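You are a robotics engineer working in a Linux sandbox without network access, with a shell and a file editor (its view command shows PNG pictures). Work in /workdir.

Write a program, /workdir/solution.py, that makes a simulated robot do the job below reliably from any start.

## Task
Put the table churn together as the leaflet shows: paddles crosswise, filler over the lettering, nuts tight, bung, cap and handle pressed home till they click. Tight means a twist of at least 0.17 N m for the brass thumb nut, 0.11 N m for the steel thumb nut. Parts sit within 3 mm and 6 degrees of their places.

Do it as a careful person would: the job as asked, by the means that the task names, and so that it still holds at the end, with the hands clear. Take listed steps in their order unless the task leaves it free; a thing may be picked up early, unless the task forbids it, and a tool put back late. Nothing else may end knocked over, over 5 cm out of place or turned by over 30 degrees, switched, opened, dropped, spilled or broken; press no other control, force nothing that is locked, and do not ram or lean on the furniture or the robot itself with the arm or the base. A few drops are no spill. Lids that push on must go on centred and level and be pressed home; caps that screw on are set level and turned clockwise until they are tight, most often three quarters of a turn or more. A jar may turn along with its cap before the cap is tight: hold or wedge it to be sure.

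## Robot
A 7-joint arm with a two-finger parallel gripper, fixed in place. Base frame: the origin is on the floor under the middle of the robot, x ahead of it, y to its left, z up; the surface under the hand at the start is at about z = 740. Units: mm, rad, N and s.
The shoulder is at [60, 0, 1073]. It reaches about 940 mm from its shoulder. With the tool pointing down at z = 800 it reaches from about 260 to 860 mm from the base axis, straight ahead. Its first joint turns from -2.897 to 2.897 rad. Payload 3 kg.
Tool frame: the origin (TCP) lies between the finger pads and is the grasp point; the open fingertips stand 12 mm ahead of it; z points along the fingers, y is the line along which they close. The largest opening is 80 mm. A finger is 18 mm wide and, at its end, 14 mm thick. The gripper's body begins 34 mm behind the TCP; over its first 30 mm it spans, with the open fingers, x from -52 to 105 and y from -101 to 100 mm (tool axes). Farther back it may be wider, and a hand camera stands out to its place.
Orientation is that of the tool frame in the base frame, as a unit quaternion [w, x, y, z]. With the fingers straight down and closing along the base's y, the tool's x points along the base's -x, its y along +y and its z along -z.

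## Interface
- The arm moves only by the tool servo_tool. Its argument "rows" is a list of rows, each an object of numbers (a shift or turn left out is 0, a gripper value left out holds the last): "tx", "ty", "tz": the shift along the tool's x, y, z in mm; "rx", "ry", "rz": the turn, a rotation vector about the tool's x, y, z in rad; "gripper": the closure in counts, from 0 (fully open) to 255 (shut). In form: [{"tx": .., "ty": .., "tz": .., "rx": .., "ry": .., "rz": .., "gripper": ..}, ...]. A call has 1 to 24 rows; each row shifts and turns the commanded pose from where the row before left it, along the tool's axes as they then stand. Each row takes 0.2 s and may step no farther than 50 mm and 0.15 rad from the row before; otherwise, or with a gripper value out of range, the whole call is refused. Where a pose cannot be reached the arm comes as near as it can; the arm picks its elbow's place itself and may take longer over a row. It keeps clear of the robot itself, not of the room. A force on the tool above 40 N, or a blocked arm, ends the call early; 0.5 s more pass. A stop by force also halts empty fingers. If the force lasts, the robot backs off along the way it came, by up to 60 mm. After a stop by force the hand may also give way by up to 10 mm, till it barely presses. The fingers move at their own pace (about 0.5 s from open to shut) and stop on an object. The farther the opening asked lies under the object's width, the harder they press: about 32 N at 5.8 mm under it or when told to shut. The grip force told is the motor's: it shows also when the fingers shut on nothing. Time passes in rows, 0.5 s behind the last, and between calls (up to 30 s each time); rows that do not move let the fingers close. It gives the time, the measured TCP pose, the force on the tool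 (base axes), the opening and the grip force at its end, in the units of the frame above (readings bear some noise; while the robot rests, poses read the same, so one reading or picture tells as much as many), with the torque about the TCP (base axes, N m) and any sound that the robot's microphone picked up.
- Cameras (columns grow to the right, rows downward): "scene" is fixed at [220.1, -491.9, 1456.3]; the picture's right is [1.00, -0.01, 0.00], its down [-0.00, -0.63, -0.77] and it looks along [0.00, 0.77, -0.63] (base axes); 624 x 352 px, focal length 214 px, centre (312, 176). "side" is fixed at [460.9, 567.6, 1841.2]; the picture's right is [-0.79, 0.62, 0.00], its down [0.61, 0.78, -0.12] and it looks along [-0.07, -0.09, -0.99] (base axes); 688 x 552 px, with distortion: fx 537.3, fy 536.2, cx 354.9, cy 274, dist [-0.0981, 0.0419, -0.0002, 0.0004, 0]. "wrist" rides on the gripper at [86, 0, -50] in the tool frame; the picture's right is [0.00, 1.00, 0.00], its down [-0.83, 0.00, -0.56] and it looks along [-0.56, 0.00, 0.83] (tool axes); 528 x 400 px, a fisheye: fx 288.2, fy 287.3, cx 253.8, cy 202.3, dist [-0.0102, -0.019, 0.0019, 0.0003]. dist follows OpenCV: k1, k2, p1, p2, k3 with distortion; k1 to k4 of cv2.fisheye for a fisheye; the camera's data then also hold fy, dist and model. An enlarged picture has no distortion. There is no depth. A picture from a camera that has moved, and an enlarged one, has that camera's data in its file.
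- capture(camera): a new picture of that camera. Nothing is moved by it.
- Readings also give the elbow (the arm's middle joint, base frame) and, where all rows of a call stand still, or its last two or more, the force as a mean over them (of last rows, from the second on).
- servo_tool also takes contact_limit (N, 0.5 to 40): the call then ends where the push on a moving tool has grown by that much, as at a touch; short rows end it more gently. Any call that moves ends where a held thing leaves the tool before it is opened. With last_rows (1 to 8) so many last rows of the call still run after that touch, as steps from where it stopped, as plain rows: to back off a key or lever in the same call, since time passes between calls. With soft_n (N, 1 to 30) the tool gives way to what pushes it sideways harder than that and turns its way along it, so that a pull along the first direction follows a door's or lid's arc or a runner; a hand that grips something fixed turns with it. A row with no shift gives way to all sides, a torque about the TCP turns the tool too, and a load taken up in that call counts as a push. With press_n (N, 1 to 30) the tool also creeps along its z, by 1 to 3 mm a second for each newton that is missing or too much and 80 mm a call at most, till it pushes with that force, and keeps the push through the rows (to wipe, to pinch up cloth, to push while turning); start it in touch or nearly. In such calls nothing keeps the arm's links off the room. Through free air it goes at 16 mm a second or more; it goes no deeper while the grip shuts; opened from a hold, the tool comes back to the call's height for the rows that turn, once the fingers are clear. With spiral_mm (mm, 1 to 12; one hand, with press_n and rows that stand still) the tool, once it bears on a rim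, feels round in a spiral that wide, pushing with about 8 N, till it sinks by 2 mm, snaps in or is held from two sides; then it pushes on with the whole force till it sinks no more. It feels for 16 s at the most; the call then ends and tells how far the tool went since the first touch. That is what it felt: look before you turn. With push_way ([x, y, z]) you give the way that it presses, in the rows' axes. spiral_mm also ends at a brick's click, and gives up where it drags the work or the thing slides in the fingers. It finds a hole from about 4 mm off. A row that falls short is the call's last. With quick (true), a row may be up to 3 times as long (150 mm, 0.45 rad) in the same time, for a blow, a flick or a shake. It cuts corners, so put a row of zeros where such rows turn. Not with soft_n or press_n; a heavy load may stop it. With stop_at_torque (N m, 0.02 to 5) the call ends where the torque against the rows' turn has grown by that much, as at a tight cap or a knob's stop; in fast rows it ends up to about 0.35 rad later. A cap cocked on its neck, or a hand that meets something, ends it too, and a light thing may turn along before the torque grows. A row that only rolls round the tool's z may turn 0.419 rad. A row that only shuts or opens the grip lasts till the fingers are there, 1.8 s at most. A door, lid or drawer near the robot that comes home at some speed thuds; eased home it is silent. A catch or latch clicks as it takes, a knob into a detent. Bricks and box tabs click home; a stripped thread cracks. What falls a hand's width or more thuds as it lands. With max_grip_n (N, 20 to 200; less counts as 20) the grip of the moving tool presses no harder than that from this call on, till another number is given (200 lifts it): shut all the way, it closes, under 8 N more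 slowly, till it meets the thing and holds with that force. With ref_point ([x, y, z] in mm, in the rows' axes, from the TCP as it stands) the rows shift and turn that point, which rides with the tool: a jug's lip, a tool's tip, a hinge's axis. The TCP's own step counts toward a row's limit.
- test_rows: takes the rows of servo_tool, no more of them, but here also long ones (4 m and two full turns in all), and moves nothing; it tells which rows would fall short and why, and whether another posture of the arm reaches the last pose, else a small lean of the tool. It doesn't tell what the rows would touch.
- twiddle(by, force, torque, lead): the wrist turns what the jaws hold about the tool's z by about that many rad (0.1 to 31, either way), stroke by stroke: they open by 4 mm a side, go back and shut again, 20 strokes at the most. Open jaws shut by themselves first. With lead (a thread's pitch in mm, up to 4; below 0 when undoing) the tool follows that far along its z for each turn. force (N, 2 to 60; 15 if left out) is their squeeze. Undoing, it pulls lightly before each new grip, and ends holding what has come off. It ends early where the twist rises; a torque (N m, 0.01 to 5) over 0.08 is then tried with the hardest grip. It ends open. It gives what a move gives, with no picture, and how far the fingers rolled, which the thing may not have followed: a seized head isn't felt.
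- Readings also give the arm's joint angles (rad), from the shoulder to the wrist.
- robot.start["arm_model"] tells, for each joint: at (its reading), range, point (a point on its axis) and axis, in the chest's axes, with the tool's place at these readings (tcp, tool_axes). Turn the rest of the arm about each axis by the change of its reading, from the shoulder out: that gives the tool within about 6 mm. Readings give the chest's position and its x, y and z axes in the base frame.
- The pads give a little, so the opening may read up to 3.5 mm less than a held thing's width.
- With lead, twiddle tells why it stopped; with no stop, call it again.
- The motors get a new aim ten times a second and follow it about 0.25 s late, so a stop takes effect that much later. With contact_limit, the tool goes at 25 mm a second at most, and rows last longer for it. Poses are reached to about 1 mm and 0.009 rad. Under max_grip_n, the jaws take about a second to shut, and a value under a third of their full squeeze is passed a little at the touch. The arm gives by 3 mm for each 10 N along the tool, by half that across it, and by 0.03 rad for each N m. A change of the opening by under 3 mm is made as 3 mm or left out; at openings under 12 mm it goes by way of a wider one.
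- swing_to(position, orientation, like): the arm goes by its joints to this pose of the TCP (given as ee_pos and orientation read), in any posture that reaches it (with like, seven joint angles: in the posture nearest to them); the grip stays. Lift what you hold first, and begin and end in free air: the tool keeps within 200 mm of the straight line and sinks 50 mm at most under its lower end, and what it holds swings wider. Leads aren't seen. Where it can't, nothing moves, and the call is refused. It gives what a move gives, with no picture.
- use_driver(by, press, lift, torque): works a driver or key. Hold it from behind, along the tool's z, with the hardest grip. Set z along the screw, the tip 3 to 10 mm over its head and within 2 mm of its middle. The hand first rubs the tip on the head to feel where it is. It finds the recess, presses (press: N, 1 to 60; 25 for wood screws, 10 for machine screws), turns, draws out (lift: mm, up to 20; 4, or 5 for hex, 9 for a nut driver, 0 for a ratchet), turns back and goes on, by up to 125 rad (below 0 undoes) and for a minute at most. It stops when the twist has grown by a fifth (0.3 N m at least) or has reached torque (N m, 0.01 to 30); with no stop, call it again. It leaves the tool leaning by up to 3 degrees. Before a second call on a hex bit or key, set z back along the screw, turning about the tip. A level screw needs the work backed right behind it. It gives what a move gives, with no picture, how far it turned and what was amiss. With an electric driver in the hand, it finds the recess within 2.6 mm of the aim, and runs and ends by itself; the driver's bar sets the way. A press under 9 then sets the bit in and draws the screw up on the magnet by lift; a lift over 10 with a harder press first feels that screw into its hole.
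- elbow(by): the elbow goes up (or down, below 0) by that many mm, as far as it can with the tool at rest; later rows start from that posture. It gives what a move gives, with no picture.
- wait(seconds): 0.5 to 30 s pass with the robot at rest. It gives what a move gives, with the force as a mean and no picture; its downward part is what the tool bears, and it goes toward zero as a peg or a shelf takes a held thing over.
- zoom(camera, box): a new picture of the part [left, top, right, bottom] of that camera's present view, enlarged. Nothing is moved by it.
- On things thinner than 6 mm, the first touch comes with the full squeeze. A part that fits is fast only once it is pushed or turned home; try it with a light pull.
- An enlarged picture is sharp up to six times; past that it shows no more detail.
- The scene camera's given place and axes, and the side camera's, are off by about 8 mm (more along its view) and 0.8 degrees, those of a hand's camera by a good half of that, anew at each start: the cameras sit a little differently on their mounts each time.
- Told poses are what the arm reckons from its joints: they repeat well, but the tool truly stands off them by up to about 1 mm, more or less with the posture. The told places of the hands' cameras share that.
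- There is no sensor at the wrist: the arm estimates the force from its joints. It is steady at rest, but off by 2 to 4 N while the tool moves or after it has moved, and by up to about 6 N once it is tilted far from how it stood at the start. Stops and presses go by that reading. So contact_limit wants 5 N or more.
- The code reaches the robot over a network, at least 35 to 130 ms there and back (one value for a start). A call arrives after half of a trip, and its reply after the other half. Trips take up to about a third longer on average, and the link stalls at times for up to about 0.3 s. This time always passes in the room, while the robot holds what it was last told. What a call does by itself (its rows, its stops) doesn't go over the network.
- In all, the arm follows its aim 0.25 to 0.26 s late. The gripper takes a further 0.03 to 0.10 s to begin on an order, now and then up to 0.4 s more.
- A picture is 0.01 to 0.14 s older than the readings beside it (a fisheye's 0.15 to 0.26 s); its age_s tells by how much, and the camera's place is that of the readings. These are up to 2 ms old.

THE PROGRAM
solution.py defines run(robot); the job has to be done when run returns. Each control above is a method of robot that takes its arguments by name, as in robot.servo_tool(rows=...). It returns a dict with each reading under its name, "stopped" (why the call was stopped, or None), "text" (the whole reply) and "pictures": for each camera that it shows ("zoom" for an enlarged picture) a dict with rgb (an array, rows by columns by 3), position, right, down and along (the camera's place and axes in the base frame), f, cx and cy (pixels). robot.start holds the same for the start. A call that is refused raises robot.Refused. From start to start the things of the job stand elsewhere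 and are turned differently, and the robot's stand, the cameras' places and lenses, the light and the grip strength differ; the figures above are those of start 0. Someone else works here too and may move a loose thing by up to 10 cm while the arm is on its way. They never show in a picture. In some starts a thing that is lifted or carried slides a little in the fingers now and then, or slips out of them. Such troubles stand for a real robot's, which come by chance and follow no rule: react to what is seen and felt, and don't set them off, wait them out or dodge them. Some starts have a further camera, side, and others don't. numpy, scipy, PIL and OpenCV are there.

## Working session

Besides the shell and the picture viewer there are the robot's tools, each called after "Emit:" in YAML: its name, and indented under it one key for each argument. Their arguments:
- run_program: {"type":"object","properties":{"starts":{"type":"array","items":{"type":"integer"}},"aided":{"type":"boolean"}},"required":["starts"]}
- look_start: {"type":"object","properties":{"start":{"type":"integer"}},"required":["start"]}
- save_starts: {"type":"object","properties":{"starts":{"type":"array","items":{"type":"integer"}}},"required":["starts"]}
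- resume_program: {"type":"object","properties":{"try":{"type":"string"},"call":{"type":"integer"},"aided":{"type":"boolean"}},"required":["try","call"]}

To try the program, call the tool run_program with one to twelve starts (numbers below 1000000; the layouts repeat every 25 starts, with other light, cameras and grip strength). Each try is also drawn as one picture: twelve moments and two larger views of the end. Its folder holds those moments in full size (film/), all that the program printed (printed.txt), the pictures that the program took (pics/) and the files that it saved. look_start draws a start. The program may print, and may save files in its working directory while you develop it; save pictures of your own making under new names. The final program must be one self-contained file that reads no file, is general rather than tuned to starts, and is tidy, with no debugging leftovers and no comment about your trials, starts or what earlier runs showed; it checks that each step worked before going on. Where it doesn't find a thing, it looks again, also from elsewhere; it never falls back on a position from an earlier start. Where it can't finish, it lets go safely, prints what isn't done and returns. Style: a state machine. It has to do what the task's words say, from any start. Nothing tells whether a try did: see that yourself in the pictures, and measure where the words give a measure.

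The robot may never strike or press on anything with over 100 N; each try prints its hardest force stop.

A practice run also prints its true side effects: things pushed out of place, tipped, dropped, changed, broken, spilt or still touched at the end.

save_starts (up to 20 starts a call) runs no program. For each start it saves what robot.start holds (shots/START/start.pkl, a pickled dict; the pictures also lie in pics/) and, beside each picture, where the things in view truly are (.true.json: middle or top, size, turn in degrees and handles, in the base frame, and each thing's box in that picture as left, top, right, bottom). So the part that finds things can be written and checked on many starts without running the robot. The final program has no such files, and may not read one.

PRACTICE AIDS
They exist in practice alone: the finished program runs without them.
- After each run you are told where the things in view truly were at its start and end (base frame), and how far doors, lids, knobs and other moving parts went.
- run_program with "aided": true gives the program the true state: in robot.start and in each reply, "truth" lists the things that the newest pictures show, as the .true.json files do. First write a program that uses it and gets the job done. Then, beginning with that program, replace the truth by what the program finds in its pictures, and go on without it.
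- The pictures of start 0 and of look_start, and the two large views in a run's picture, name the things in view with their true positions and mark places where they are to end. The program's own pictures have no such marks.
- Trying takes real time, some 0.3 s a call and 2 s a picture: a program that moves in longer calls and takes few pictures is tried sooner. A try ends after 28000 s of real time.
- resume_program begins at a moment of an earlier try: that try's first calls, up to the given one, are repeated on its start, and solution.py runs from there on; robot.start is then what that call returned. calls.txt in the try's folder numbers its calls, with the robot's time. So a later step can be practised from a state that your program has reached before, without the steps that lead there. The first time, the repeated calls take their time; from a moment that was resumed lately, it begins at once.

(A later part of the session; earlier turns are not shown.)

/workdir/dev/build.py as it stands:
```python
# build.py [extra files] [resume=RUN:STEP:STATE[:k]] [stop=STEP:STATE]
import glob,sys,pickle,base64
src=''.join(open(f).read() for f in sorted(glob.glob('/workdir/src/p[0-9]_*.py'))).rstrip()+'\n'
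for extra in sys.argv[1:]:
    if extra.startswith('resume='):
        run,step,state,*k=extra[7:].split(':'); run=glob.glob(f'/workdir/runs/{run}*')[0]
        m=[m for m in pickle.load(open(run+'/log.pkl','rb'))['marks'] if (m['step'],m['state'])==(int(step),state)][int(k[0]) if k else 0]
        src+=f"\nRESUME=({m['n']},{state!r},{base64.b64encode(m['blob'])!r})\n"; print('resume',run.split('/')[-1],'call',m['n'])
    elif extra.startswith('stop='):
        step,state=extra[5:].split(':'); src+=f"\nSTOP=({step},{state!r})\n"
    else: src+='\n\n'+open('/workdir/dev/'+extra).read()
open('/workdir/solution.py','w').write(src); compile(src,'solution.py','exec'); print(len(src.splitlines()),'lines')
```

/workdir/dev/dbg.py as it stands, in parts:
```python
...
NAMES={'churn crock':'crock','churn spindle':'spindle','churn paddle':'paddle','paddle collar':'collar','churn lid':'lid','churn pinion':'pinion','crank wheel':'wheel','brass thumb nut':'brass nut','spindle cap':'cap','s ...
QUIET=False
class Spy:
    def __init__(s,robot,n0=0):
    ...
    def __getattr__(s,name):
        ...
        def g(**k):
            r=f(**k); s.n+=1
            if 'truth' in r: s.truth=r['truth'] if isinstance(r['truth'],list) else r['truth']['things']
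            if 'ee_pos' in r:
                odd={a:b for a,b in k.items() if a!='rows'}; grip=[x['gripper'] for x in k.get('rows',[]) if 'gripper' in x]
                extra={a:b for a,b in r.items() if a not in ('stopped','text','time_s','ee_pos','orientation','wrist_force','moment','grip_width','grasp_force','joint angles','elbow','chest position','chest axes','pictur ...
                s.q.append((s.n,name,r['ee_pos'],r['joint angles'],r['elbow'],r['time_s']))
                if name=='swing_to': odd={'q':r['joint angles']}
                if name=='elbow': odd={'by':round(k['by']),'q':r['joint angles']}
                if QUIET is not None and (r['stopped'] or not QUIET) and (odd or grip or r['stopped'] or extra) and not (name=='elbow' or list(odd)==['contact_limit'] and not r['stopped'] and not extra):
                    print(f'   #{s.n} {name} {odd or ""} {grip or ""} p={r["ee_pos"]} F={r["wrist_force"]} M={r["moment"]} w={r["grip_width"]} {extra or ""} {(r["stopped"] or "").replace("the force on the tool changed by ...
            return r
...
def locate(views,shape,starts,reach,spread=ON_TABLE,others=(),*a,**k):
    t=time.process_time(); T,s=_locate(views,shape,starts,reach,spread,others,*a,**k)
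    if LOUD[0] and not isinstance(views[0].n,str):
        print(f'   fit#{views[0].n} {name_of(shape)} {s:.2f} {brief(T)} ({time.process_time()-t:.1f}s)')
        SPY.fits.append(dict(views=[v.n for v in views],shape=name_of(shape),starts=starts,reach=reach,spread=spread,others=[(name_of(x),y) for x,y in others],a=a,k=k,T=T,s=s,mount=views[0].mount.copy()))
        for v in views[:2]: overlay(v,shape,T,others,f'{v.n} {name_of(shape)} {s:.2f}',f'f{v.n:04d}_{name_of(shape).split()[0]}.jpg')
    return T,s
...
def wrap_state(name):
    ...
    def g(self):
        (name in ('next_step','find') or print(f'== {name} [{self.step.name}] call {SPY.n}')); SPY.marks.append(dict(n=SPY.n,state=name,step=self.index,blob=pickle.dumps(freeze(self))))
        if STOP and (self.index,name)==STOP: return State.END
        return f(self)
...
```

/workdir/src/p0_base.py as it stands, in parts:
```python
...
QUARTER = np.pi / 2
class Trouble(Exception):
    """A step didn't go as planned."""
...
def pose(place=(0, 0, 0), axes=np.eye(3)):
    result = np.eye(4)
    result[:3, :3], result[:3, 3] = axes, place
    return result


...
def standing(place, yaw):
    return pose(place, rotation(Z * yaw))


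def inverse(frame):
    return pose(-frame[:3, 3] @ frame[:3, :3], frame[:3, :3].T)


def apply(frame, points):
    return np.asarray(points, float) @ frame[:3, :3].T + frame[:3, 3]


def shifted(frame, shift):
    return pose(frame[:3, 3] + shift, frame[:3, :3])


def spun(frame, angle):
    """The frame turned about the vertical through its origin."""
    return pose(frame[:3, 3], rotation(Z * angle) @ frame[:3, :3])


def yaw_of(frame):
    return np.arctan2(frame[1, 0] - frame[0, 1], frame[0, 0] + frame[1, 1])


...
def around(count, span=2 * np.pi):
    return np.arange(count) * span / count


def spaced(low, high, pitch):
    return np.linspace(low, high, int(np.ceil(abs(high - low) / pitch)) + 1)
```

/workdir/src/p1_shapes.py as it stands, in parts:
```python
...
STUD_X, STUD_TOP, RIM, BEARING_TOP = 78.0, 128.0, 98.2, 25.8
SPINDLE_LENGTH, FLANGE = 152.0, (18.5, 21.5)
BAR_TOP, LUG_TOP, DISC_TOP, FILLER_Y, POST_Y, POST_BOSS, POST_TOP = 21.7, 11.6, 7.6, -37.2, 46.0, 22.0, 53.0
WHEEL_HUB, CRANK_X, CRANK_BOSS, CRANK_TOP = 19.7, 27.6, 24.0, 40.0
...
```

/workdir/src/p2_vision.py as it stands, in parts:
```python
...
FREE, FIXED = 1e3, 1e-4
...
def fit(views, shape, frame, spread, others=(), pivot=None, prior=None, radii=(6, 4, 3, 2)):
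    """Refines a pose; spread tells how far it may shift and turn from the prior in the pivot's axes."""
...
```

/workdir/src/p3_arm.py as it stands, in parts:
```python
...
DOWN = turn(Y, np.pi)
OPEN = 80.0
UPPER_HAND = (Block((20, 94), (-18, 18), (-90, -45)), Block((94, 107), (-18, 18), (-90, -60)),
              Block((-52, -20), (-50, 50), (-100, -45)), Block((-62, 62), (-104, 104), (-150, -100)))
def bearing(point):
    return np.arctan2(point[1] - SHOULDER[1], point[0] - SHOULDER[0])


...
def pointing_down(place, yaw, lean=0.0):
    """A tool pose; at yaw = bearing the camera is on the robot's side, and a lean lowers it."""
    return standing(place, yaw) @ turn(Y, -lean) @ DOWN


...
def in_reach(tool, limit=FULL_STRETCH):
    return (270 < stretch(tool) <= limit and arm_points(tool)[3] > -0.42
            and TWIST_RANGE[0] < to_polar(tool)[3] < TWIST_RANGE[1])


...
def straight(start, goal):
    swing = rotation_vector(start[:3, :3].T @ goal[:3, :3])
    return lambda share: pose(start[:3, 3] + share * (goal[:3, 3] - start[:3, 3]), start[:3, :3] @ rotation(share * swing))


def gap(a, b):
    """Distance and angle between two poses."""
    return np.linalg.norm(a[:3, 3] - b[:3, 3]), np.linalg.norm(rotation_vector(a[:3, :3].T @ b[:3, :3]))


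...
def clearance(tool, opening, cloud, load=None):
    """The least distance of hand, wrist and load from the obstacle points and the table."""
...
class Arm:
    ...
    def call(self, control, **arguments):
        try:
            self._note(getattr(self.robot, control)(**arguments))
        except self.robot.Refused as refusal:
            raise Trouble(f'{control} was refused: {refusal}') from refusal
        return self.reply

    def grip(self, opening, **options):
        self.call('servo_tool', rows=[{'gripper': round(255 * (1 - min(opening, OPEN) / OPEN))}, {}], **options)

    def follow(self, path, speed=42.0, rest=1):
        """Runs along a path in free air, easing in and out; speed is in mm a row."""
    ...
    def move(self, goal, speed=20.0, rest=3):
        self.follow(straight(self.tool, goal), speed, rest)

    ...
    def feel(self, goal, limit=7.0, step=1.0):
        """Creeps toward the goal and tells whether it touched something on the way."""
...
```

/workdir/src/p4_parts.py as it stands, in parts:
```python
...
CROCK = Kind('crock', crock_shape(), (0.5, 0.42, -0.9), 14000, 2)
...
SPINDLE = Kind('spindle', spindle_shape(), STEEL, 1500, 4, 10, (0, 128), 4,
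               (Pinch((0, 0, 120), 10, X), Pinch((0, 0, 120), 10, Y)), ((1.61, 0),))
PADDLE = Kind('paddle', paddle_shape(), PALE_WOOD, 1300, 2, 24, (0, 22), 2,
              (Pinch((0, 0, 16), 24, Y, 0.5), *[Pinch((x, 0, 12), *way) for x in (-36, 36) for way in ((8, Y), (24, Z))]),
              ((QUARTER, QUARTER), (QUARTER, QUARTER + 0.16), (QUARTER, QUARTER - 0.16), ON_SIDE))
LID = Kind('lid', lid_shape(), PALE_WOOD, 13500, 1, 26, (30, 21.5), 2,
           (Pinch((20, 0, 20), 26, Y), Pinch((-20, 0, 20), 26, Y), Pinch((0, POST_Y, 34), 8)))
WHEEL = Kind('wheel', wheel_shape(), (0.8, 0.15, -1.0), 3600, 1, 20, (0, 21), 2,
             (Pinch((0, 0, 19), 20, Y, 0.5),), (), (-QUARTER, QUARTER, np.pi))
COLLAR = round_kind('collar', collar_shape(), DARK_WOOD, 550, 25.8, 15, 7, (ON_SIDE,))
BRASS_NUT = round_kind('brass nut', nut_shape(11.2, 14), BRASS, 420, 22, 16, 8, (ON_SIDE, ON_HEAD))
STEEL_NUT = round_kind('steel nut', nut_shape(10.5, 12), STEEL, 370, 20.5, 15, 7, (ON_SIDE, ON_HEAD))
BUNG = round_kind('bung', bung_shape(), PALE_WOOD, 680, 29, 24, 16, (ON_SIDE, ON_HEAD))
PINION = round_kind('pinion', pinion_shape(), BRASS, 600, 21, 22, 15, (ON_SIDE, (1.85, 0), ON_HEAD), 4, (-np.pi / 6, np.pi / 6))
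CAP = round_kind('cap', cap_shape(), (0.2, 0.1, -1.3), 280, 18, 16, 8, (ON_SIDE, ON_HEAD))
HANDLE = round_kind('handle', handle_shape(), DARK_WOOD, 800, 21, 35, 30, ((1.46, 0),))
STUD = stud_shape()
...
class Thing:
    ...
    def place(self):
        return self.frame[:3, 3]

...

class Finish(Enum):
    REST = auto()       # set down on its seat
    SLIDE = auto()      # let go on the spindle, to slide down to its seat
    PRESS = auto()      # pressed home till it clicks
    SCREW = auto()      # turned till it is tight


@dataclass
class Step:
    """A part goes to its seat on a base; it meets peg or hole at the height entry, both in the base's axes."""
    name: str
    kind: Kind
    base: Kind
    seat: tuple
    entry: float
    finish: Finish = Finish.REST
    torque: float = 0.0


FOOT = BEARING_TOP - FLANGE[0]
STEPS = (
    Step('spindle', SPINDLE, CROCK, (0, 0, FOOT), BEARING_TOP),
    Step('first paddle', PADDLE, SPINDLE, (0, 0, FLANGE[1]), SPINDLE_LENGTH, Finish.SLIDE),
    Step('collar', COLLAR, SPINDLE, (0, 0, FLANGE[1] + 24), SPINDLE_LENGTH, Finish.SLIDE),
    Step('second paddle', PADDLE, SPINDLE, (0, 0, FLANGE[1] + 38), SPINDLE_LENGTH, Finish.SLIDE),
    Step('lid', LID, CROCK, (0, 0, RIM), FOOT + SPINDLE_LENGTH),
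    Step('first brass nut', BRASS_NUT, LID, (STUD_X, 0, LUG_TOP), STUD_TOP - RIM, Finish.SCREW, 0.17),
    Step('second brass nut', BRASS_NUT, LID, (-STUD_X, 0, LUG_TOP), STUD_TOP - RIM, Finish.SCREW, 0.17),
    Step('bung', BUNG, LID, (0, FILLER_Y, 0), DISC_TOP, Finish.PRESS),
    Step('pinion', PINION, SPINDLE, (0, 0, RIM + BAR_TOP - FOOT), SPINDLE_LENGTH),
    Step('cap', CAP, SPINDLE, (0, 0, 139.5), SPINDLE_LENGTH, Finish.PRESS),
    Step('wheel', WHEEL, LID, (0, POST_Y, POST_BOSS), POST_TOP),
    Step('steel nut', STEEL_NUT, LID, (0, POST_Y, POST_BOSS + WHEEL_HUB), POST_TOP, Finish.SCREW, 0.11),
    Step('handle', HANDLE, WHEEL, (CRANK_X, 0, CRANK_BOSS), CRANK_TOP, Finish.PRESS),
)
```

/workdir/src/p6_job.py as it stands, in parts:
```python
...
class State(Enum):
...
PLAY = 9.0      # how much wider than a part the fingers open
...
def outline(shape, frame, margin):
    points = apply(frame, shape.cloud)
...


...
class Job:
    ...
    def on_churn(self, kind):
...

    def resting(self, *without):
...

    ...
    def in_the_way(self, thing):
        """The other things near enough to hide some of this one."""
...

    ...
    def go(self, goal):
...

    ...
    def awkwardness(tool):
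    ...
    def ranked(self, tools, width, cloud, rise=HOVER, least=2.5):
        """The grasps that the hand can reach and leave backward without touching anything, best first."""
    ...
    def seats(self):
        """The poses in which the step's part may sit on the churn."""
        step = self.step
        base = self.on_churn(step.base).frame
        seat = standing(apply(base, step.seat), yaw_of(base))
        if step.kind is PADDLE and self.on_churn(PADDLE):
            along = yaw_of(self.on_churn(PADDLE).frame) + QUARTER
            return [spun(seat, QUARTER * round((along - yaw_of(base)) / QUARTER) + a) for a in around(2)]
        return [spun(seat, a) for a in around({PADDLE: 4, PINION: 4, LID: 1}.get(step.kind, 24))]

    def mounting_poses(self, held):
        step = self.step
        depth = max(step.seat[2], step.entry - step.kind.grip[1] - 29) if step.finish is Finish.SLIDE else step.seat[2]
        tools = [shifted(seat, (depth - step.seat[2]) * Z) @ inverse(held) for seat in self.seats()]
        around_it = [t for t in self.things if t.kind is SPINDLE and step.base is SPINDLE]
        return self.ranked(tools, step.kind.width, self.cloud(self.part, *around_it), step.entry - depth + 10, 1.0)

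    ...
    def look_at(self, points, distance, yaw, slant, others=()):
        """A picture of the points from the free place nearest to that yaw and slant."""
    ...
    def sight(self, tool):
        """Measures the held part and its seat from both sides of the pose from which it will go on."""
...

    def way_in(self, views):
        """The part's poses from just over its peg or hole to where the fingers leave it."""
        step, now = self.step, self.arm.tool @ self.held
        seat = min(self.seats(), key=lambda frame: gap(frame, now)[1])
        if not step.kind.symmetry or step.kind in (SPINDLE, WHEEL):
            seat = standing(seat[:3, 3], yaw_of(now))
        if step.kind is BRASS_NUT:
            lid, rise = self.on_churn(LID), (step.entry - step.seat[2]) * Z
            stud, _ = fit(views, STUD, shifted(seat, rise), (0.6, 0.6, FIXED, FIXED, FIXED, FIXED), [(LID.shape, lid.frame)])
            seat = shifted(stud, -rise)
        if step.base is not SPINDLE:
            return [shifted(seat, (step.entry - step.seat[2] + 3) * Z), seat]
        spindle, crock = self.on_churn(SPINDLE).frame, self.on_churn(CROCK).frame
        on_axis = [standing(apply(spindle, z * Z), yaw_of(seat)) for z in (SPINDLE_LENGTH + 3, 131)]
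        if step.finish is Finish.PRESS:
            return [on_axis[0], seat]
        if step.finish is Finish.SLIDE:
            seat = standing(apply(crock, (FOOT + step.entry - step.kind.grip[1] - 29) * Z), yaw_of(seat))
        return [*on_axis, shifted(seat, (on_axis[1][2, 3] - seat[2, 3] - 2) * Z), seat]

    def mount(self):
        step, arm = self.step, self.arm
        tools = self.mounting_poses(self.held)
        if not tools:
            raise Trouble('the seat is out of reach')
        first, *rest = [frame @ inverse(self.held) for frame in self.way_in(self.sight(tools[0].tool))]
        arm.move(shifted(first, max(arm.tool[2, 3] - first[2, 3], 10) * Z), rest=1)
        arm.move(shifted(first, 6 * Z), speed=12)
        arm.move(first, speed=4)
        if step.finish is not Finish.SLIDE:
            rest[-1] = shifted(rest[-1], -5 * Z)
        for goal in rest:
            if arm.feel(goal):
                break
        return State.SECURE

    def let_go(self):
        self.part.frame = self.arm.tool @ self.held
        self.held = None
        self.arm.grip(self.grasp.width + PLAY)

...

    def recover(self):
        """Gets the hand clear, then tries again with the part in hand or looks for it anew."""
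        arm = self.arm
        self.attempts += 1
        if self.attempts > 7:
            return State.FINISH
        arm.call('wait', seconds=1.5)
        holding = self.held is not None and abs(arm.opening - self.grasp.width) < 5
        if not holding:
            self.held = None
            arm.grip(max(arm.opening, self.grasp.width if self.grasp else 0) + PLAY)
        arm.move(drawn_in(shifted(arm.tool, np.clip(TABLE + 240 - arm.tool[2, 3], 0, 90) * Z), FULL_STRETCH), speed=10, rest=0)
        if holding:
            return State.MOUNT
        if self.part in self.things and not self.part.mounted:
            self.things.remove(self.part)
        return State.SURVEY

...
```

```bash
cd /workdir; cat > dev/ed.py <<'E'
def sub(f,a,b):
    f=f if '/' in f else __import__('glob').glob(f'/workdir/src/{f}_*.py')[0]
    s=open(f).read(); assert s.count(a)==1,(f,s.count(a),a); open(f,'w').write(s.replace(a,b))
def between(f,a,b,new):
    f=f if '/' in f else __import__('glob').glob(f'/workdir/src/{f}_*.py')[0]
    s=open(f).read(); assert s.count(a)==1,(f,s.count(a),a); i=s.index(a); j=s.index(b,i+1) if b else len(s); open(f,'w').write(s[:i]+new+s[j:])
E
cd dev; python3 - <<'E'
from ed import *
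between('p4','class Finish(Enum):',None,'''class Finish(Enum):
    REST = auto()       # set down on its seat
    SLIDE = auto()      # let go on the spindle, to slide down to its seat
    PRESS = auto()      # pressed home till it clicks
    RUN_DOWN = auto()   # turned till it nearly bears, so that the lid stays level
    TIGHTEN = auto()    # turned till it is tight, and its fellow after it


@dataclass
class Step:
    """A part goes to its seat on a base; it meets peg or hole at the height entry, both in the base's axes."""
    name: str
    kind: Kind
    base: Kind
    seat: tuple
    entry: float
    finish: Finish = Finish.REST
    proud: float = 0.0      # how far over its seat the fingers leave it
    torque: float = 0.0


FOOT, LID_SEAT = 8.0, 100.0
STEPS = (
    Step('spindle', SPINDLE, CROCK, (0, 0, FOOT), BEARING_TOP),
    Step('first paddle', PADDLE, SPINDLE, (0, 0, FLANGE[1]), SPINDLE_LENGTH, Finish.SLIDE, 79),
    Step('collar', COLLAR, SPINDLE, (0, 0, FLANGE[1] + 24), SPINDLE_LENGTH, Finish.SLIDE, 62),
    Step('second paddle', PADDLE, SPINDLE, (0, 0, FLANGE[1] + 38), SPINDLE_LENGTH, Finish.SLIDE, 41),
    Step('lid', LID, CROCK, (0, 0, LID_SEAT), FOOT + SPINDLE_LENGTH),
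    Step('first brass nut', BRASS_NUT, LID, (STUD_X, 0, LUG_TOP), STUD_TOP - LID_SEAT, Finish.RUN_DOWN, 6.4),
    Step('second brass nut', BRASS_NUT, LID, (-STUD_X, 0, LUG_TOP), STUD_TOP - LID_SEAT, Finish.TIGHTEN, 6.4, 0.17),
    Step('bung', BUNG, LID, (0, FILLER_Y, 0), DISC_TOP, Finish.PRESS, 3),
    Step('pinion', PINION, SPINDLE, (0, 0, LID_SEAT + BAR_TOP - FOOT), SPINDLE_LENGTH),
    Step('cap', CAP, SPINDLE, (0, 0, 139.5), SPINDLE_LENGTH, Finish.PRESS, 3),
    Step('wheel', WHEEL, LID, (0, POST_Y, POST_BOSS), POST_TOP),
    Step('steel nut', STEEL_NUT, LID, (0, POST_Y, POST_BOSS + WHEEL_HUB), POST_TOP, Finish.TIGHTEN, 6, 0.11),
    Step('handle', HANDLE, WHEEL, (CRANK_X, 0, CRANK_BOSS), CRANK_TOP, Finish.PRESS, 3),
)


''')
sub('p6','''        return [spun(seat, a) for a in around({PADDLE: 4, PINION: 4, LID: 1}.get(step.kind, 24))]
''','''        if step.kind is WHEEL:
            return [spun(seat, side * a - QUARTER) for side in (-1, 1) for a in spaced(1.1, 1.8, 0.1)]
        return [spun(seat, a) for a in around({PADDLE: 4, PINION: 4, LID: 1}.get(step.kind, 24))]
''')
sub('p6','''        depth = max(step.seat[2], step.entry - step.kind.grip[1] - 29) if step.finish is Finish.SLIDE else step.seat[2]
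        tools = [shifted(seat, (depth - step.seat[2]) * Z) @ inverse(held) for seat in self.seats()]
''','''        tools = [shifted(seat, step.proud * Z) @ inverse(held) for seat in self.seats()]
''')
sub('p6','step.entry - depth + 10, 1.0)','step.entry - step.seat[2] - step.proud + 10, 1.0)')
between('p6','    def way_in(self, views):','    def recover(self):','''    def way_in(self, views):
        """The part's poses from just over its peg or hole to where the fingers leave it."""
        step, now = self.step, self.arm.tool @ self.held
        seat = min(self.seats(), key=lambda frame: gap(frame, now)[1])
        if not step.kind.symmetry or step.kind in (SPINDLE, WHEEL):
            seat = standing(seat[:3, 3], yaw_of(now))
        rise = (step.entry - step.seat[2]) * Z
        if step.kind is BRASS_NUT:
            lid = [(LID.shape, self.on_churn(LID).frame)]
            seat = shifted(fit(views, STUD, shifted(seat, rise), (0.6, 0.6, FIXED, FIXED, FIXED, FIXED), lid)[0], -rise)
        first, last = shifted(seat, rise + 3 * Z), shifted(seat, step.proud * Z)
        if step.base is not SPINDLE:
            return [first, last]
        return [standing(apply(self.on_churn(SPINDLE).frame, z * Z), yaw_of(seat))
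                for z in (SPINDLE_LENGTH + 3, step.seat[2] + step.proud)]

    def insert(self, last):
        """Feels down to that pose; where the hand bears too high, it feels round for the hole."""
        arm, beyond = self.arm, (self.step.finish is not Finish.SLIDE) * 5
        for _ in range(3):
            arm.feel(shifted(last, -beyond * Z))
            if arm.tool[2, 3] - last[2, 3] < 3:
                return
            arm.call('servo_tool', rows=[{}] * 3, press_n=8.0, spiral_mm=4.0, push_way=(-arm.tool[2, :3]).tolist())
            if arm.tool[2, 3] - last[2, 3] < 3:
                return
            last = pose((*arm.tool[:2, 3], last[2, 3]), last[:3, :3])
        raise Trouble('the part does not go on')

    def mount(self):
        step, arm, part = self.step, self.arm, self.part
        tools = self.mounting_poses(self.held)
        if not tools:
            raise Trouble('the seat is out of reach')
        first, last = self.way_in(self.sight(tools[0].tool))
        seat = shifted(last, -step.proud * Z)
        first, last = first @ inverse(self.held), last @ inverse(self.held)
        arm.move(shifted(first, max(arm.tool[2, 3] - first[2, 3], 10) * Z), rest=1)
        arm.move(shifted(first, 6 * Z), speed=12)
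        arm.move(first, speed=4)
        self.insert(last)
        print('   proud', ((arm.tool @ self.held)[:3, 3] - seat[:3, 3]).round(1))
        self.let_go()
        part.frame, part.mounted = seat, True
        return State.SECURE

    def let_go(self):
        self.part.frame = self.arm.tool @ self.held
        self.held = None
        self.arm.grip(self.grasp.width + PLAY)

    def stroke(self, nut):
        """The tool poses along the longest clockwise turn that the open fingers can make round the nut."""
        height = max(nut.place[2] + 4.5, self.on_churn(LID).place[2] + BAR_TOP + 4) + TIPS
        cloud, runs = self.cloud(nut), [[]]
        for twist in np.arange(3.3, -1.8, -0.1):
            tool = pointing_down((*nut.place[:2], height), bearing(nut.place) + twist)
            free = in_reach(tool) and clearance(tool, nut.kind.width + 14, cloud) > 3
            runs.append(runs[-1][-20:] + [tool] if free else [])
        best = max(runs, key=lambda run: 30 * len(run) - sum(self.awkwardness(tool) for tool in run) / 10)
        if len(best) < 4:
            raise Trouble('there is no room to turn the nut')
        return best

    def screw(self, nut, torque, turns):
        """Turns the nut by so many turns at most, and tells whether the twist rose to the torque."""
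        arm, tools = self.arm, self.stroke(nut)
        sweep, start = 0.1 * (len(tools) - 1), tools[0]
        inward = self.on_churn(LID).place - nut.place
        entry = max(tools, key=lambda tool: abs(tool[:3, 1] @ inward)) if nut.kind is BRASS_NUT else start
        arm.grip(nut.kind.width + 10)
        self.go(shifted(entry, 30 * Z))
        arm.move(entry, speed=8)
        if nut.kind is BRASS_NUT:
            if not arm.feel(shifted(entry, -8 * Z), 5):
                raise Trouble("the lid's bar is not felt")
            start = shifted(start, (arm.tool[2, 3] + 1.2 - start[2, 3]) * Z)
            arm.move(pose(start[:3, 3], entry[:3, :3]))
        tight = False
        for _ in range(round(2 * np.pi * turns / sweep)):
            arm.follow(straight(arm.tool, start), rest=1)
            stopped = arm.call('twiddle', by=sweep, force=25.0, torque=torque, lead=0.05)['stopped']
            tight = 'torque asked' in (stopped or '')
            if stopped and not tight:
                raise Trouble(f'the nut was not turned: {stopped}')
            if tight:
                break
        arm.move(shifted(arm.tool, 30 * Z), speed=10, rest=0)
        return tight

    def press(self, part):
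        """Pushes on the part's top with the shut fingertips, and tells whether it clicked."""
        arm, top = self.arm, apply(part.frame, part.kind.shape.high[2] * Z) + TIPS * Z
        tools = self.ranked([pointing_down(top, a) for a in around(24)], -PLAY, self.cloud(part))
        if not tools:
            raise Trouble('there is no room to press the part')
        tool = tools[0].tool
        self.go(shifted(tool, 25 * Z))
        arm.grip(0)
        arm.move(shifted(tool, 14 * Z), speed=8)
        arm.feel(shifted(tool, -5 * Z), 5)
        for force in (10.0, 15.0, 20.0, 25.0, 30.0):
            reply = arm.call('servo_tool', rows=[{}] * 10, press_n=force)
            print('   press', round(arm.tool[2, 3] - tool[2, 3], 1))
        arm.move(shifted(tool, 20 * Z), speed=6)

    def secure(self):
        step, arm, part = self.step, self.arm, self.part
        arm.move(shifted(arm.tool, (step.entry - step.seat[2] - step.proud + 25) * Z), speed=10, rest=0)
        if step.finish is Finish.PRESS:
            self.press(part)
        if step.finish is Finish.RUN_DOWN:
            self.screw(part, 0.06, step.proud - 1.1)
        if step.finish is Finish.TIGHTEN:
            for nut in [part] + [t for t in self.resting(part) if t.kind is part.kind]:
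                if not self.screw(nut, step.torque + 0.06, 9):
                    raise Trouble('the nut does not get tight')
        return State.CHECK

    def check(self):
        part, shape = self.part, self.part.kind.shape
        others = self.in_the_way(part)
        points = outline(shape, part.frame, 14)
        slant = 0.35 if self.on_churn(LID) is None else 0.6
        yaw = yaw_of(self.arm.tool @ DOWN)
        views = [self.look_at(points, 150 + 1.3 * np.ptp(points, axis=0).max(), yaw + a, slant) for a in (0, 1.0)]
        frame, agreed = locate(views, shape, [shifted(part.frame, h * Z) for h in (0, 2, 4, -2)], 3,
                               (2, 2, 3, 0.02, 0.02, 0.3 if part.kind.symmetry else FIXED), others)
        print('   check', (frame[:3, 3] - part.place).round(1))
        self.index += 1
        return State.NEXT_STEP

''')
sub('p3','OPEN = 80.0\n','OPEN, TIPS = 80.0, 12.0\n')
E
cat > x6.py <<'E'
QUIET=False
E
python3 - <<'E'
s=open('/workdir/dev/dbg.py').read()
s=s.replace("if name=='swing_to': odd=","if name=='twiddle' and not r['stopped']: return r\n                if name=='swing_to': odd=")
s=s.replace("print(f'== {name} [{self.step.name}] call {SPY.n}')","print(f'== {name} [{self.step.name}] call {SPY.n} t={SPY.q[-1][5] if SPY.q else 0:.0f} wall={time.time()-T0:.0f}')").replace("QUIET=False\n","QUIET=False; T0=time.time()\n")
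open('/workdir/dev/dbg.py','w').write(s)
E
python3 build.py dbg.py resume=017:4:check
```

```text
resume 017_start0 call 335
1828 lines
```

Emit:
resume_program:
  try: "017_start0"
  call: 335
  aided: true

```text
start 0: the program ran to its end; ended at 1672 s after 323 calls; force stops 0; side effects: churn wheel is still touched; picture: runs/023_start0/film.png
truly, at the start (base frame, mm): churn crock middle [515.0, 509.0, 804.0], turned 175.0 degrees; churn spindle middle [382.0, 635.0, 821.0], turned -47.0 degrees; churn paddle middle [330.0, 786.0, 752.0], turned -46.0 degrees; churn paddle middle [176.0, 628.0, 752.0], turned 133.0 degrees; paddle collar middle [449.0, 331.0, 747.0], turned 157.0 degrees; churn lid middle [674.0, 219.0, 767.0], turned 151.0 degrees; churn pinion middle [321.0, 610.0, 750.0], turned 135.0 degrees; crank wheel middle [510.0, 284.0, 760.0], turned -122.0 degrees; brass thumb nut middle [329.0, 537.0, 747.0], turned -165.0 degrees; brass thumb nut middle [419.0, 373.0, 747.0], turned 63.0 degrees; spindle cap middle [255.0, 510.0, 748.0], turned -86.0 degrees; steel thumb nut middle [651.0, 56.0, 746.0], turned -98.0 degrees; crank handle middle [770.0, 379.0, 750.0], turned 174.0 degrees; filler bung middle [253.0, 424.0, 752.0], turned -74.0 degrees
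truly, at the end (base frame, mm): churn crock middle [516.0, 508.0, 804.0], turned 172.0 degrees; churn spindle middle [516.0, 508.0, 824.0], turned -110.0 degrees; churn paddle middle [516.0, 508.0, 820.0], turned -21.0 degrees; churn paddle middle [516.0, 508.0, 782.0], turned 69.0 degrees; churn lid middle [516.0, 509.0, 867.0], turned 172.0 degrees; churn pinion middle [515.0, 507.0, 872.0], turned 70.0 degrees; crank wheel middle [511.0, 285.0, 979.0], turned -122.0 degrees; brass thumb nut middle [593.0, 498.0, 859.0], turned 12.0 degrees; brass thumb nut middle [438.0, 518.0, 859.0], turned -36.0 degrees; spindle cap middle [516.0, 508.0, 897.0], turned -108.0 degrees; steel thumb nut middle [651.0, 56.0, 746.0], turned -98.0 degrees; crank handle middle [770.0, 379.0, 750.0], turned 174.0 degrees; filler bung middle [521.0, 546.0, 852.0], turned -94.0 degrees; table churn leaflet middle [714.0, 647.0, 873.0], turned -45.0 degrees; spindle holder middle [385.0, 637.0, 749.0], turned -62.0 degrees
11, 0.02, -0.14] w=0.0 {'heard': 'snap'} 
   press 2.0
   #629 servo_tool {'press_n': 25.0}  p=[517.8, 510.8, 917.2] F=[0.6, -1.2, 24.9] M=[0.06, 0.01, -0.19] w=0.0  
   press 1.8
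   #630 servo_tool {'press_n': 30.0}  p=[517.8, 511.4, 917.3] F=[2.1, -1.7, 29.4] M=[-0.1, 0.14, -0.06] w=0.0  
   press 1.9
== check [cap] call 631 t=1620 wall=1573
   fit#634 cap 0.73 [515.13 508.03 888.11] yaw -22.4 tilt 0.6 (0.3s)
   check [ 0.  -0.2  0.7]
== pick [wheel] call 636 t=1627 wall=1582
   #637 servo_tool  [163] p=[530.6, 487.1, 1014.5] F=[-0.5, -0.9, 0.0] M=[0.05, -0.14, -0.01] w=29.0  
   fit#640 wheel 0.59 [510.14 284.75 740.12] yaw -121.9 tilt 0.0 (0.2s)
   #643 servo_tool  [255] p=[509.6, 284.4, 761.7] F=[0.6, 0.0, -0.2] M=[0.05, -0.15, -0.09] w=18.3  
== mount [wheel] call 644 t=1643 wall=1596
wheel: the seat is out of reach
== recover [wheel] call 644 t=1643 wall=1596
   #645 wait {'seconds': 1.5}  p=[510.4, 284.2, 791.9] F=[1.4, 0.0, -3.7] M=[-0.01, -0.03, -0.16] w=18.3  
== mount [wheel] call 646 t=1648 wall=1604
wheel: the seat is out of reach
== recover [wheel] call 646 t=1648 wall=1604
   #647 wait {'seconds': 1.5}  p=[510.1, 284.5, 881.9] F=[1.2, 0.2, -3.2] M=[-0.1, 0.0, -0.01] w=18.3  
== mount [wheel] call 648 t=1654 wall=1611
wheel: the seat is out of reach
== recover [wheel] call 648 t=1654 wall=1611
   #649 wait {'seconds': 1.5}  p=[509.8, 284.9, 971.7] F=[1.1, -1.1, -3.8] M=[0.05, -0.02, -0.03] w=18.3  
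== mount [wheel] call 650 t=1657 wall=1617
wheel: the seat is out of reach
== recover [wheel] call 650 t=1657 wall=1617
   #651 wait {'seconds': 1.5}  p=[510.3, 284.8, 980.4] F=[2.1, -0.1, -3.3] M=[0.02, 0.01, -0.21] w=18.3  
== mount [wheel] call 652 t=1661 wall=1622
wheel: the seat is out of reach
== recover [wheel] call 652 t=1661 wall=1622
   #653 wait {'seconds': 1.5}  p=[510.3, 284.8, 980.4] F=[2.1, 0.0, -3.2] M=[0.01, 0.01, -0.22] w=18.3  
== mount [wheel] call 654 t=1664 wall=1626
wheel: the seat is out of reach
== recover [wheel] call 654 t=1664 wall=1627
   #655 wait {'seconds': 1.5}  p=[510.3, 284.8, 980.4] F=[2.1, 0.0, -3.3] M=[0.02, 0.0, -0.21] w=18.3  
== mount [wheel] call 656 t=1668 wall=1632
wheel: the seat is out of reach
== recover [wheel] call 656 t=1668 wall=1632
   #657 wait {'seconds': 1.5}  p=[510.3, 284.8, 980.4] F=[2.0, 0.0, -3.4] M=[0.01, 0.0, -0.21] w=18.3  
== mount [wheel] call 658 t=1672 wall=1637
wheel: the seat is out of reach
== recover [wheel] call 658 t=1672 wall=1637
== finish [wheel] call 658 t=1672 wall=1637
```

```bash
cd /workdir/runs/023_start0; cut -c1-250 printed.txt | head -150
```

```text
== check [lid] call 335 t=0 wall=103
   fit#338 lid 0.67 [514.21 510.12 841.49] yaw 174.6 tilt 0.1 (0.4s)
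   check [-0.2  1.2  3.8]
== pick [first brass nut] call 340 t=656 wall=111
   #341 servo_tool  [156] p=[423.0, 395.6, 1159.2] F=[0.4, 0.8, -1.5] M=[-0.1, -0.03, 0.15] w=30.7  
   fit#344 brass nut 0.59 [418.53 371.77 741.24] yaw -0.0 tilt 0.0 (0.2s)
   #347 servo_tool  [255] p=[418.1, 371.7, 757.0] F=[0.0, -0.4, 1.1] M=[-0.09, 0.04, 0.06] w=22.0  
== mount [first brass nut] call 348 t=671 wall=122
   fit#353 brass nut 0.56 [440.67 546.24 882.86] yaw -80.5 tilt 1.0 (0.2s)
   held True [  1.24  -0.11 -17.15] yaw -74.8 tilt 0.8 rot [-0.001 -0.015  0.   ] moved [-1.06  0.29  1.39]
   fit#351 lid 0.58 [513.5  509.88 840.32] yaw 174.6 tilt 0.2 (0.3s)
   #358 servo_tool {'contact_limit': 7.0}  p=[435.7, 517.0, 876.0] F=[1.1, -1.5, 0.9] M=[-0.01, 0.0, -0.07] w=22.0  stopped in row 16: TOUCH
   proud [0.6 0.6 7.2]
   #359 servo_tool  [156] p=[435.3, 516.9, 875.9] F=[-0.3, -0.2, -1.8] M=[-0.02, -0.2, -0.04] w=31.0  
== secure [first brass nut] call 359 t=690 wall=149
   #361 servo_tool  [153] p=[434.7, 517.2, 911.1] F=[0.0, 0.4, -1.2] M=[-0.1, 0.03, -0.02] w=31.0  
   #364 servo_tool {'contact_limit': 5}  p=[435.7, 516.5, 874.0] F=[0.0, -0.5, 0.3] M=[0.06, -0.01, 0.08] w=31.0  stopped in row 7: TOUCH
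== check [first brass nut] call 400 t=979 wall=626
   fit#403 brass nut 0.45 [435.78 515.86 852.94] yaw -80.5 tilt 1.4 (0.3s)
   check [-0.4 -0.4  1.3]
== pick [second brass nut] call 405 t=986 wall=632
   #406 servo_tool  [156] p=[427.4, 488.7, 982.3] F=[-0.3, -0.4, 0.4] M=[-0.05, 0.01, 0.03] w=31.6  
   fit#409 brass nut 0.58 [329.45 536.06 741.4 ] yaw 0.0 tilt 0.0 (0.2s)
   #412 servo_tool  [255] p=[328.7, 535.9, 756.9] F=[1.2, 0.6, 1.1] M=[-0.09, 0.1, 0.05] w=21.8  
== mount [second brass nut] call 413 t=1001 wall=645
   fit#420 brass nut 0.54 [589.05 472.49 885.31] yaw -140.3 tilt 0.6 (0.2s)
   held True [  0.27  -0.2  -16.79] yaw -135.0 tilt 0.7 rot [ 0.005 -0.01  -0.   ] moved [-0.6   0.47  1.49]
   fit#418 lid 0.69 [512.94 510.07 839.33] yaw 175.2 tilt 0.3 (0.4s)
   #425 servo_tool {'contact_limit': 7.0}  p=[591.0, 503.3, 882.9] F=[1.2, 0.3, 0.0] M=[-0.05, 0.16, -0.05] w=21.8  stopped in row 9: TOUCH
   #426 servo_tool {'press_n': 8.0, 'spiral_mm': 4.0, 'push_way': [-0.006085227176148632, -0.0017217813337706115, 0.9999800025396778]}  p=[590.8, 502.5, 874.7] F=[-0.3, -0.5, 1.4] M=[0.01, -0.04, -0.04] w=21.8 {'the tool went since the first touch': 
   proud [-0.7 -0.4  6.6]
   #427 servo_tool  [156] p=[590.7, 502.5, 874.7] F=[0.0, -0.8, 1.1] M=[0.02, -0.05, -0.04] w=31.6  
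== secure [second brass nut] call 427 t=1027 wall=690
   #429 servo_tool  [153] p=[590.3, 502.3, 909.8] F=[1.8, 0.1, -3.7] M=[-0.03, 0.04, 0.1] w=31.6  
   #432 servo_tool {'contact_limit': 5}  p=[591.7, 502.0, 874.2] F=[-0.4, 0.2, 1.3] M=[0.06, 0.03, -0.05] w=31.6  stopped in row 6: TOUCH
   #473 twiddle {'by': 2.0, 'force': 25.0, 'torque': 0.23, 'lead': 0.05}  p=[592.5, 500.4, 874.6] F=[-0.2, 0.8, -1.0] M=[-0.05, -0.12, 0.07] w=34.5 {'fingers rolled': 0.855, 'strokes': 2} the twist at the wrist rose to the torque asked for
   #475 servo_tool  [153] p=[592.7, 500.6, 904.5] F=[1.0, 0.1, -1.4] M=[0.12, -0.02, 0.07] w=31.6  
   #480 servo_tool {'contact_limit': 5}  p=[435.7, 515.6, 874.6] F=[1.3, -1.4, 2.1] M=[0.1, 0.0, -0.01] w=31.6  stopped in row 6: TOUCH
   #487 twiddle {'by': 2.0, 'force': 25.0, 'torque': 0.23, 'lead': 0.05}  p=[435.3, 515.9, 876.0] F=[1.1, -1.8, -0.6] M=[0.12, -0.01, -0.01] w=34.5 {'fingers rolled': 0.192, 'strokes': 2} the twist at the wrist rose to the torque asked for
== check [second brass nut] call 488 t=1341 wall=1175
   fit#491 brass nut 0.51 [591.58 501.36 851.66] yaw -140.3 tilt 2.1 (0.3s)
   check [-0.  -1.3  0.3]
== pick [bung] call 493 t=1348 wall=1183
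   #494 servo_tool  [134] p=[620.0, 496.4, 981.6] F=[0.0, -0.2, -1.2] M=[-0.25, -0.02, -0.12] w=38.6  
   fit#498 bung 0.49 [252.46 424.28 738.72] yaw -0.0 tilt 0.0 (0.1s)
   #501 servo_tool  [255] p=[252.1, 424.7, 762.5] F=[0.4, 1.5, -0.6] M=[-0.15, 0.06, -0.21] w=27.5  
== mount [bung] call 502 t=1365 wall=1197
   fit#510 bung 0.53 [543.2  534.82 876.3 ] yaw -20.0 tilt 3.3 (0.2s)
   held True [ -2.13  -0.07 -22.97] yaw -90.0 tilt 4.0 rot [-0.006  0.064 -0.   ] moved [ 1.58  0.36 -0.8 ]
   fit#507 lid 0.67 [514.66 507.34 839.83] yaw 175.5 tilt 0.2 (0.4s)
   #515 servo_tool {'contact_limit': 7.0}  p=[517.5, 545.0, 869.3] F=[1.7, -0.6, 2.5] M=[0.04, 0.01, 0.0] w=27.5  stopped in row 10: TOUCH
   #516 servo_tool {'press_n': 8.0, 'spiral_mm': 4.0, 'push_way': [0.06861782662515775, 0.006726688501885816, 0.9976203413779405]}  p=[519.9, 544.4, 866.9] F=[0.9, -5.2, 1.4] M=[0.02, 0.09, 0.06] w=27.5 {'the tool went since the first touch': [2.1, -
   proud [ 2.2 -0.3  3.9]
   #517 servo_tool  [134] p=[519.9, 544.3, 867.0] F=[-0.2, -1.2, -0.7] M=[0.09, 0.1, 0.09] w=38.6  
== secure [bung] call 517 t=1398 wall=1272
   #520 servo_tool  [255] p=[517.2, 543.9, 900.0] F=[-0.1, -0.5, -2.4] M=[0.02, 0.06, 0.02] w=0.0  
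   #522 servo_tool {'contact_limit': 5}  p=[518.4, 545.4, 881.8] F=[-0.1, -0.2, 1.7] M=[-0.08, -0.1, 0.02] w=0.0  stopped in row 13: TOUCH
   #523 servo_tool {'press_n': 10.0}  p=[518.6, 546.6, 880.8] F=[2.0, 0.9, 9.6] M=[0.17, -0.07, -0.01] w=0.0  
   press 5.0
   #524 servo_tool {'press_n': 15.0}  p=[518.7, 547.0, 876.1] F=[0.7, -0.3, 10.8] M=[0.32, -0.14, 0.1] w=0.0 {'heard': 'snap'} 
   press 0.3
   #525 servo_tool {'press_n': 20.0}  p=[518.7, 547.1, 876.0] F=[-1.7, -3.5, 19.9] M=[0.21, -0.09, 0.07] w=0.0  
   press 0.2
   #526 servo_tool {'press_n': 25.0}  p=[518.7, 547.2, 876.0] F=[-3.2, -5.7, 25.5] M=[0.16, -0.07, 0.07] w=0.0  
   press 0.2
   #527 servo_tool {'press_n': 30.0}  p=[518.8, 547.3, 875.9] F=[-4.6, -7.7, 30.9] M=[0.12, -0.02, 0.06] w=0.0  
   press 0.1
== check [bung] call 528 t=1424 wall=1326
   fit#531 bung 0.49 [520.68 545.93 838.99] yaw -20.0 tilt 0.9 (0.3s)
   check [ 3.1  1.5 -1. ]
== pick [pinion] call 534 t=1433 wall=1334
   #535 servo_tool  [159] p=[538.5, 517.7, 982.5] F=[1.5, -1.6, -1.8] M=[0.03, 0.03, 0.01] w=29.9  
   fit#538 pinion 0.03 [327.35 616.87 739.81] yaw 51.2 tilt 0.0 (0.3s)
pinion: the part is not where it was seen
== recover [pinion] call 538 t=1440 wall=1340
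   #539 wait {'seconds': 1.5}  p=[321.1, 608.8, 807.5] F=[1.0, -0.7, -0.4] M=[0.15, 0.04, -0.03] w=29.9  
   #540 servo_tool  [131] p=[321.2, 608.8, 807.5] F=[-0.6, -1.5, 0.4] M=[0.17, -0.05, 0.04] w=38.9  
== survey [pinion] call 541 t=1447 wall=1345
   #542 servo_tool  [0] p=[320.6, 608.5, 897.6] F=[0.5, -1.0, -1.6] M=[0.11, -0.02, 0.02] w=79.8  
   #544 swing_to {'q': [2.15, 0.155, -0.01, 1.965, -0.578, 1.213, -1.105]}  p=[-168.0, 521.1, 1044.8] F=[3.1, -0.3, -0.1] M=[0.06, 0.43, 0.19] w=79.8  
   fit#572 lid 0.65 [515.24 510.14 840.11] yaw 172.4 tilt 0.2 (0.2s)
   patch#575 A=992 [295. 657.] ('churn pinion', 1) [ 0.26  0.64 -0.7 ] pinion=0.61/t0.0 1.3s
== pick [pinion] call 575 t=1506 wall=1399
   #576 servo_tool  [159] p=[317.5, 606.8, 1033.9] F=[-0.8, 0.1, 1.6] M=[0.05, -0.08, -0.08] w=29.9  
   fit#579 pinion 0.63 [295.41 655.25 739.88] yaw 40.1 tilt 0.0 (0.2s)
   #582 servo_tool  [255] p=[294.8, 655.3, 761.8] F=[0.3, -1.9, 1.2] M=[0.06, 0.02, 0.1] w=19.7  
== mount [pinion] call 583 t=1522 wall=1411
   fit#588 pinion 0.64 [533.91 486.75 920.24] yaw -22.5 tilt 0.2 (0.1s)
   held True [ -0.13  -0.09 -21.86] yaw -60.1 tilt 0.2 rot [-0.001 -0.001  0.002] moved [ 0.    0.47 -0.06]
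   fit#586 lid 0.66 [515.03 508.93 839.82] yaw 172.4 tilt 0.2 (0.4s)
   fit#586 spindle 0.48 [516.68 509.67 748.73] yaw -22.3 tilt 1.0 (1.0s)
   #594 servo_tool {'contact_limit': 7.0}  p=[515.0, 507.8, 883.6] F=[-0.6, -1.3, 0.8] M=[0.07, -0.05, 0.05] w=19.7  stopped in row 22: TOUCH
   proud [-0.4 -0.6 -0.7]
   #595 servo_tool  [159] p=[515.0, 507.8, 883.6] F=[-0.5, -1.0, 0.3] M=[0.07, -0.05, 0.05] w=29.9  
== secure [pinion] call 595 t=1548 wall=1455
== check [pinion] call 596 t=1551 wall=1457
   fit#599 pinion 0.60 [515.3  508.54 861.26] yaw -22.5 tilt 0.3 (0.3s)
   check [ 0.2  0.2 -1.2]
== pick [cap] call 601 t=1558 wall=1464
   #602 servo_tool  [169] p=[514.6, 478.7, 996.4] F=[0.9, -0.3, -0.7] M=[0.14, -0.11, -0.02] w=26.7  
   fit#605 cap 0.67 [254.74 509.32 739.29] yaw 0.0 tilt 0.0 (0.1s)
   #608 servo_tool  [255] p=[255.3, 509.1, 754.5] F=[0.7, 0.6, 1.5] M=[-0.04, -0.04, -0.01] w=16.8  
== mount [cap] call 609 t=1573 wall=1477
   fit#614 cap 0.73 [543.61 496.65 917.84] yaw -22.4 tilt 0.4 (0.1s)
   held True [  0.82  -0.06 -15.16] yaw -89.7 tilt 0.8 rot [-0.005 -0.012 -0.   ] moved [-0.58 -0.56  0.05]
   fit#612 lid 0.66 [515.24 508.99 839.7 ] yaw 172.4 tilt 0.3 (0.4s)
   fit#612 spindle 0.54 [515.46 513.5  748.  ] yaw -19.6 tilt 2.1 (1.1s)
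   proud [0.7 1.1 1.5]
   #620 servo_tool  [169] p=[515.4, 508.8, 904.2] F=[-0.4, 0.1, 0.3] M=[-0.06, -0.09, 0.02] w=26.7  
== secure [cap] call 620 t=1593 wall=1512
   #623 servo_tool  [255] p=[515.5, 508.0, 939.9] F=[1.6, 0.1, -2.1] M=[0.12, 0.04, -0.11] w=0.0  
   #625 servo_tool {'contact_limit': 5}  p=[515.8, 508.9, 918.7] F=[1.0, 0.1, 0.2] M=[-0.13, 0.09, 0.02] w=0.0  stopped in row 16: TOUCH
   #626 servo_tool {'press_n': 10.0}  p=[515.8, 509.3, 918.5] F=[1.9, -1.2, 8.7] M=[0.15, 0.17, 0.04] w=0.0  
   press 3.1
   #627 servo_tool {'press_n': 15.0}  p=[515.7, 510.1, 918.4] F=[1.3, -0.8, 14.8] M=[0.11, 0.04, 0.0] w=0.0  
   press 3.0
   #628 servo_tool {'press_n': 20.0}  p=[516.4, 510.5, 917.4] F=[0.6, -0.3, 20.0] M=[-0.11, 0.02, -0.14] w=0.0 {'heard': 'snap'} 
   press 2.0
   #629 servo_tool {'press_n': 25.0}  p=[517.8, 510.8, 917.2] F=[0.6, -1.2, 24.9] M=[0.06, 0.01, -0.19] w=0.0  
   press 1.8
   #630 servo_tool {'press_n': 30.0}  p=[517.8, 511.4, 917.3] F=[2.1, -1.7, 29.4] M=[-0.1, 0.14, -0.06] w=0.0  
   press 1.9
== check [cap] call 631 t=1620 wall=1573
   fit#634 cap 0.73 [515.13 508.03 888.11] yaw -22.4 tilt 0.6 (0.3s)
   check [ 0.  -0.2  0.7]
== pick [wheel] call 636 t=1627 wall=1582
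   #637 servo_tool  [163] p=[530.6, 487.1, 1014.5] F=[-0.5, -0.9, 0.0] M=[0.05, -0.14, -0.01] w=29.0  
   fit#640 wheel 0.59 [510.14 284.75 740.12] yaw -121.9 tilt 0.0 (0.2s)
   #643 servo_tool  [255] p=[509.6, 284.4, 761.7] F=[0.6, 0.0, -0.2] M=[0.05, -0.15, -0.09] w=18.3  
== mount [wheel] call 644 t=1643 wall=1596
wheel: the seat is out of reach
== recover [wheel] call 644 t=1643 wall=1596
   #645 wait {'seconds': 1.5}  p=[510.4, 284.2, 791.9] F=[1.4, 0.0, -3.7] M=[-0.01, -0.03, -0.16] w=18.3  
== mount [wheel] call 646 t=1648 wall=1604
wheel: the seat is out of reach
== recover [wheel] call 646 t=1648 wall=1604
   #647 wait {'seconds': 1.5}  p=[510.1, 284.5, 881.9] F=[1.2, 0.2, -3.2] M=[-0.1, 0.0, -0.01] w=18.3  
== mount [wheel] call 648 t=1654 wall=1611
wheel: the seat is out of reach
== recover [wheel] call 648 t=1654 wall=1611
   #649 wait {'seconds': 1.5}  p=[509.8, 284.9, 971.7] F=[1.1, -1.1, -3.8] M=[0.05, -0.02, -0.03] w=18.3  
== mount [wheel] call 650 t=1657 wall=1617
wheel: the seat is out of reach
== recover [wheel] call 650 t=1657 wall=1617
   #651 wait {'seconds': 1.5}  p=[510.3, 284.8, 980.4] F=[2.1, -0.1, -3.3] M=[0.02, 0.01, -0.21] w=18.3  
== mount [wheel] call 652 t=1661 wall=1622
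wheel: the seat is out of reach
== recover [wheel] call 652 t=1661 wall=1622
   #653 wait {'seconds': 1.5}  p=[510.3, 284.8, 980.4] F=[2.1, 0.0, -3.2] M=[0.01, 0.01, -0.22] w=18.3  
== mount [wheel] call 654 t=1664 wall=1626
```

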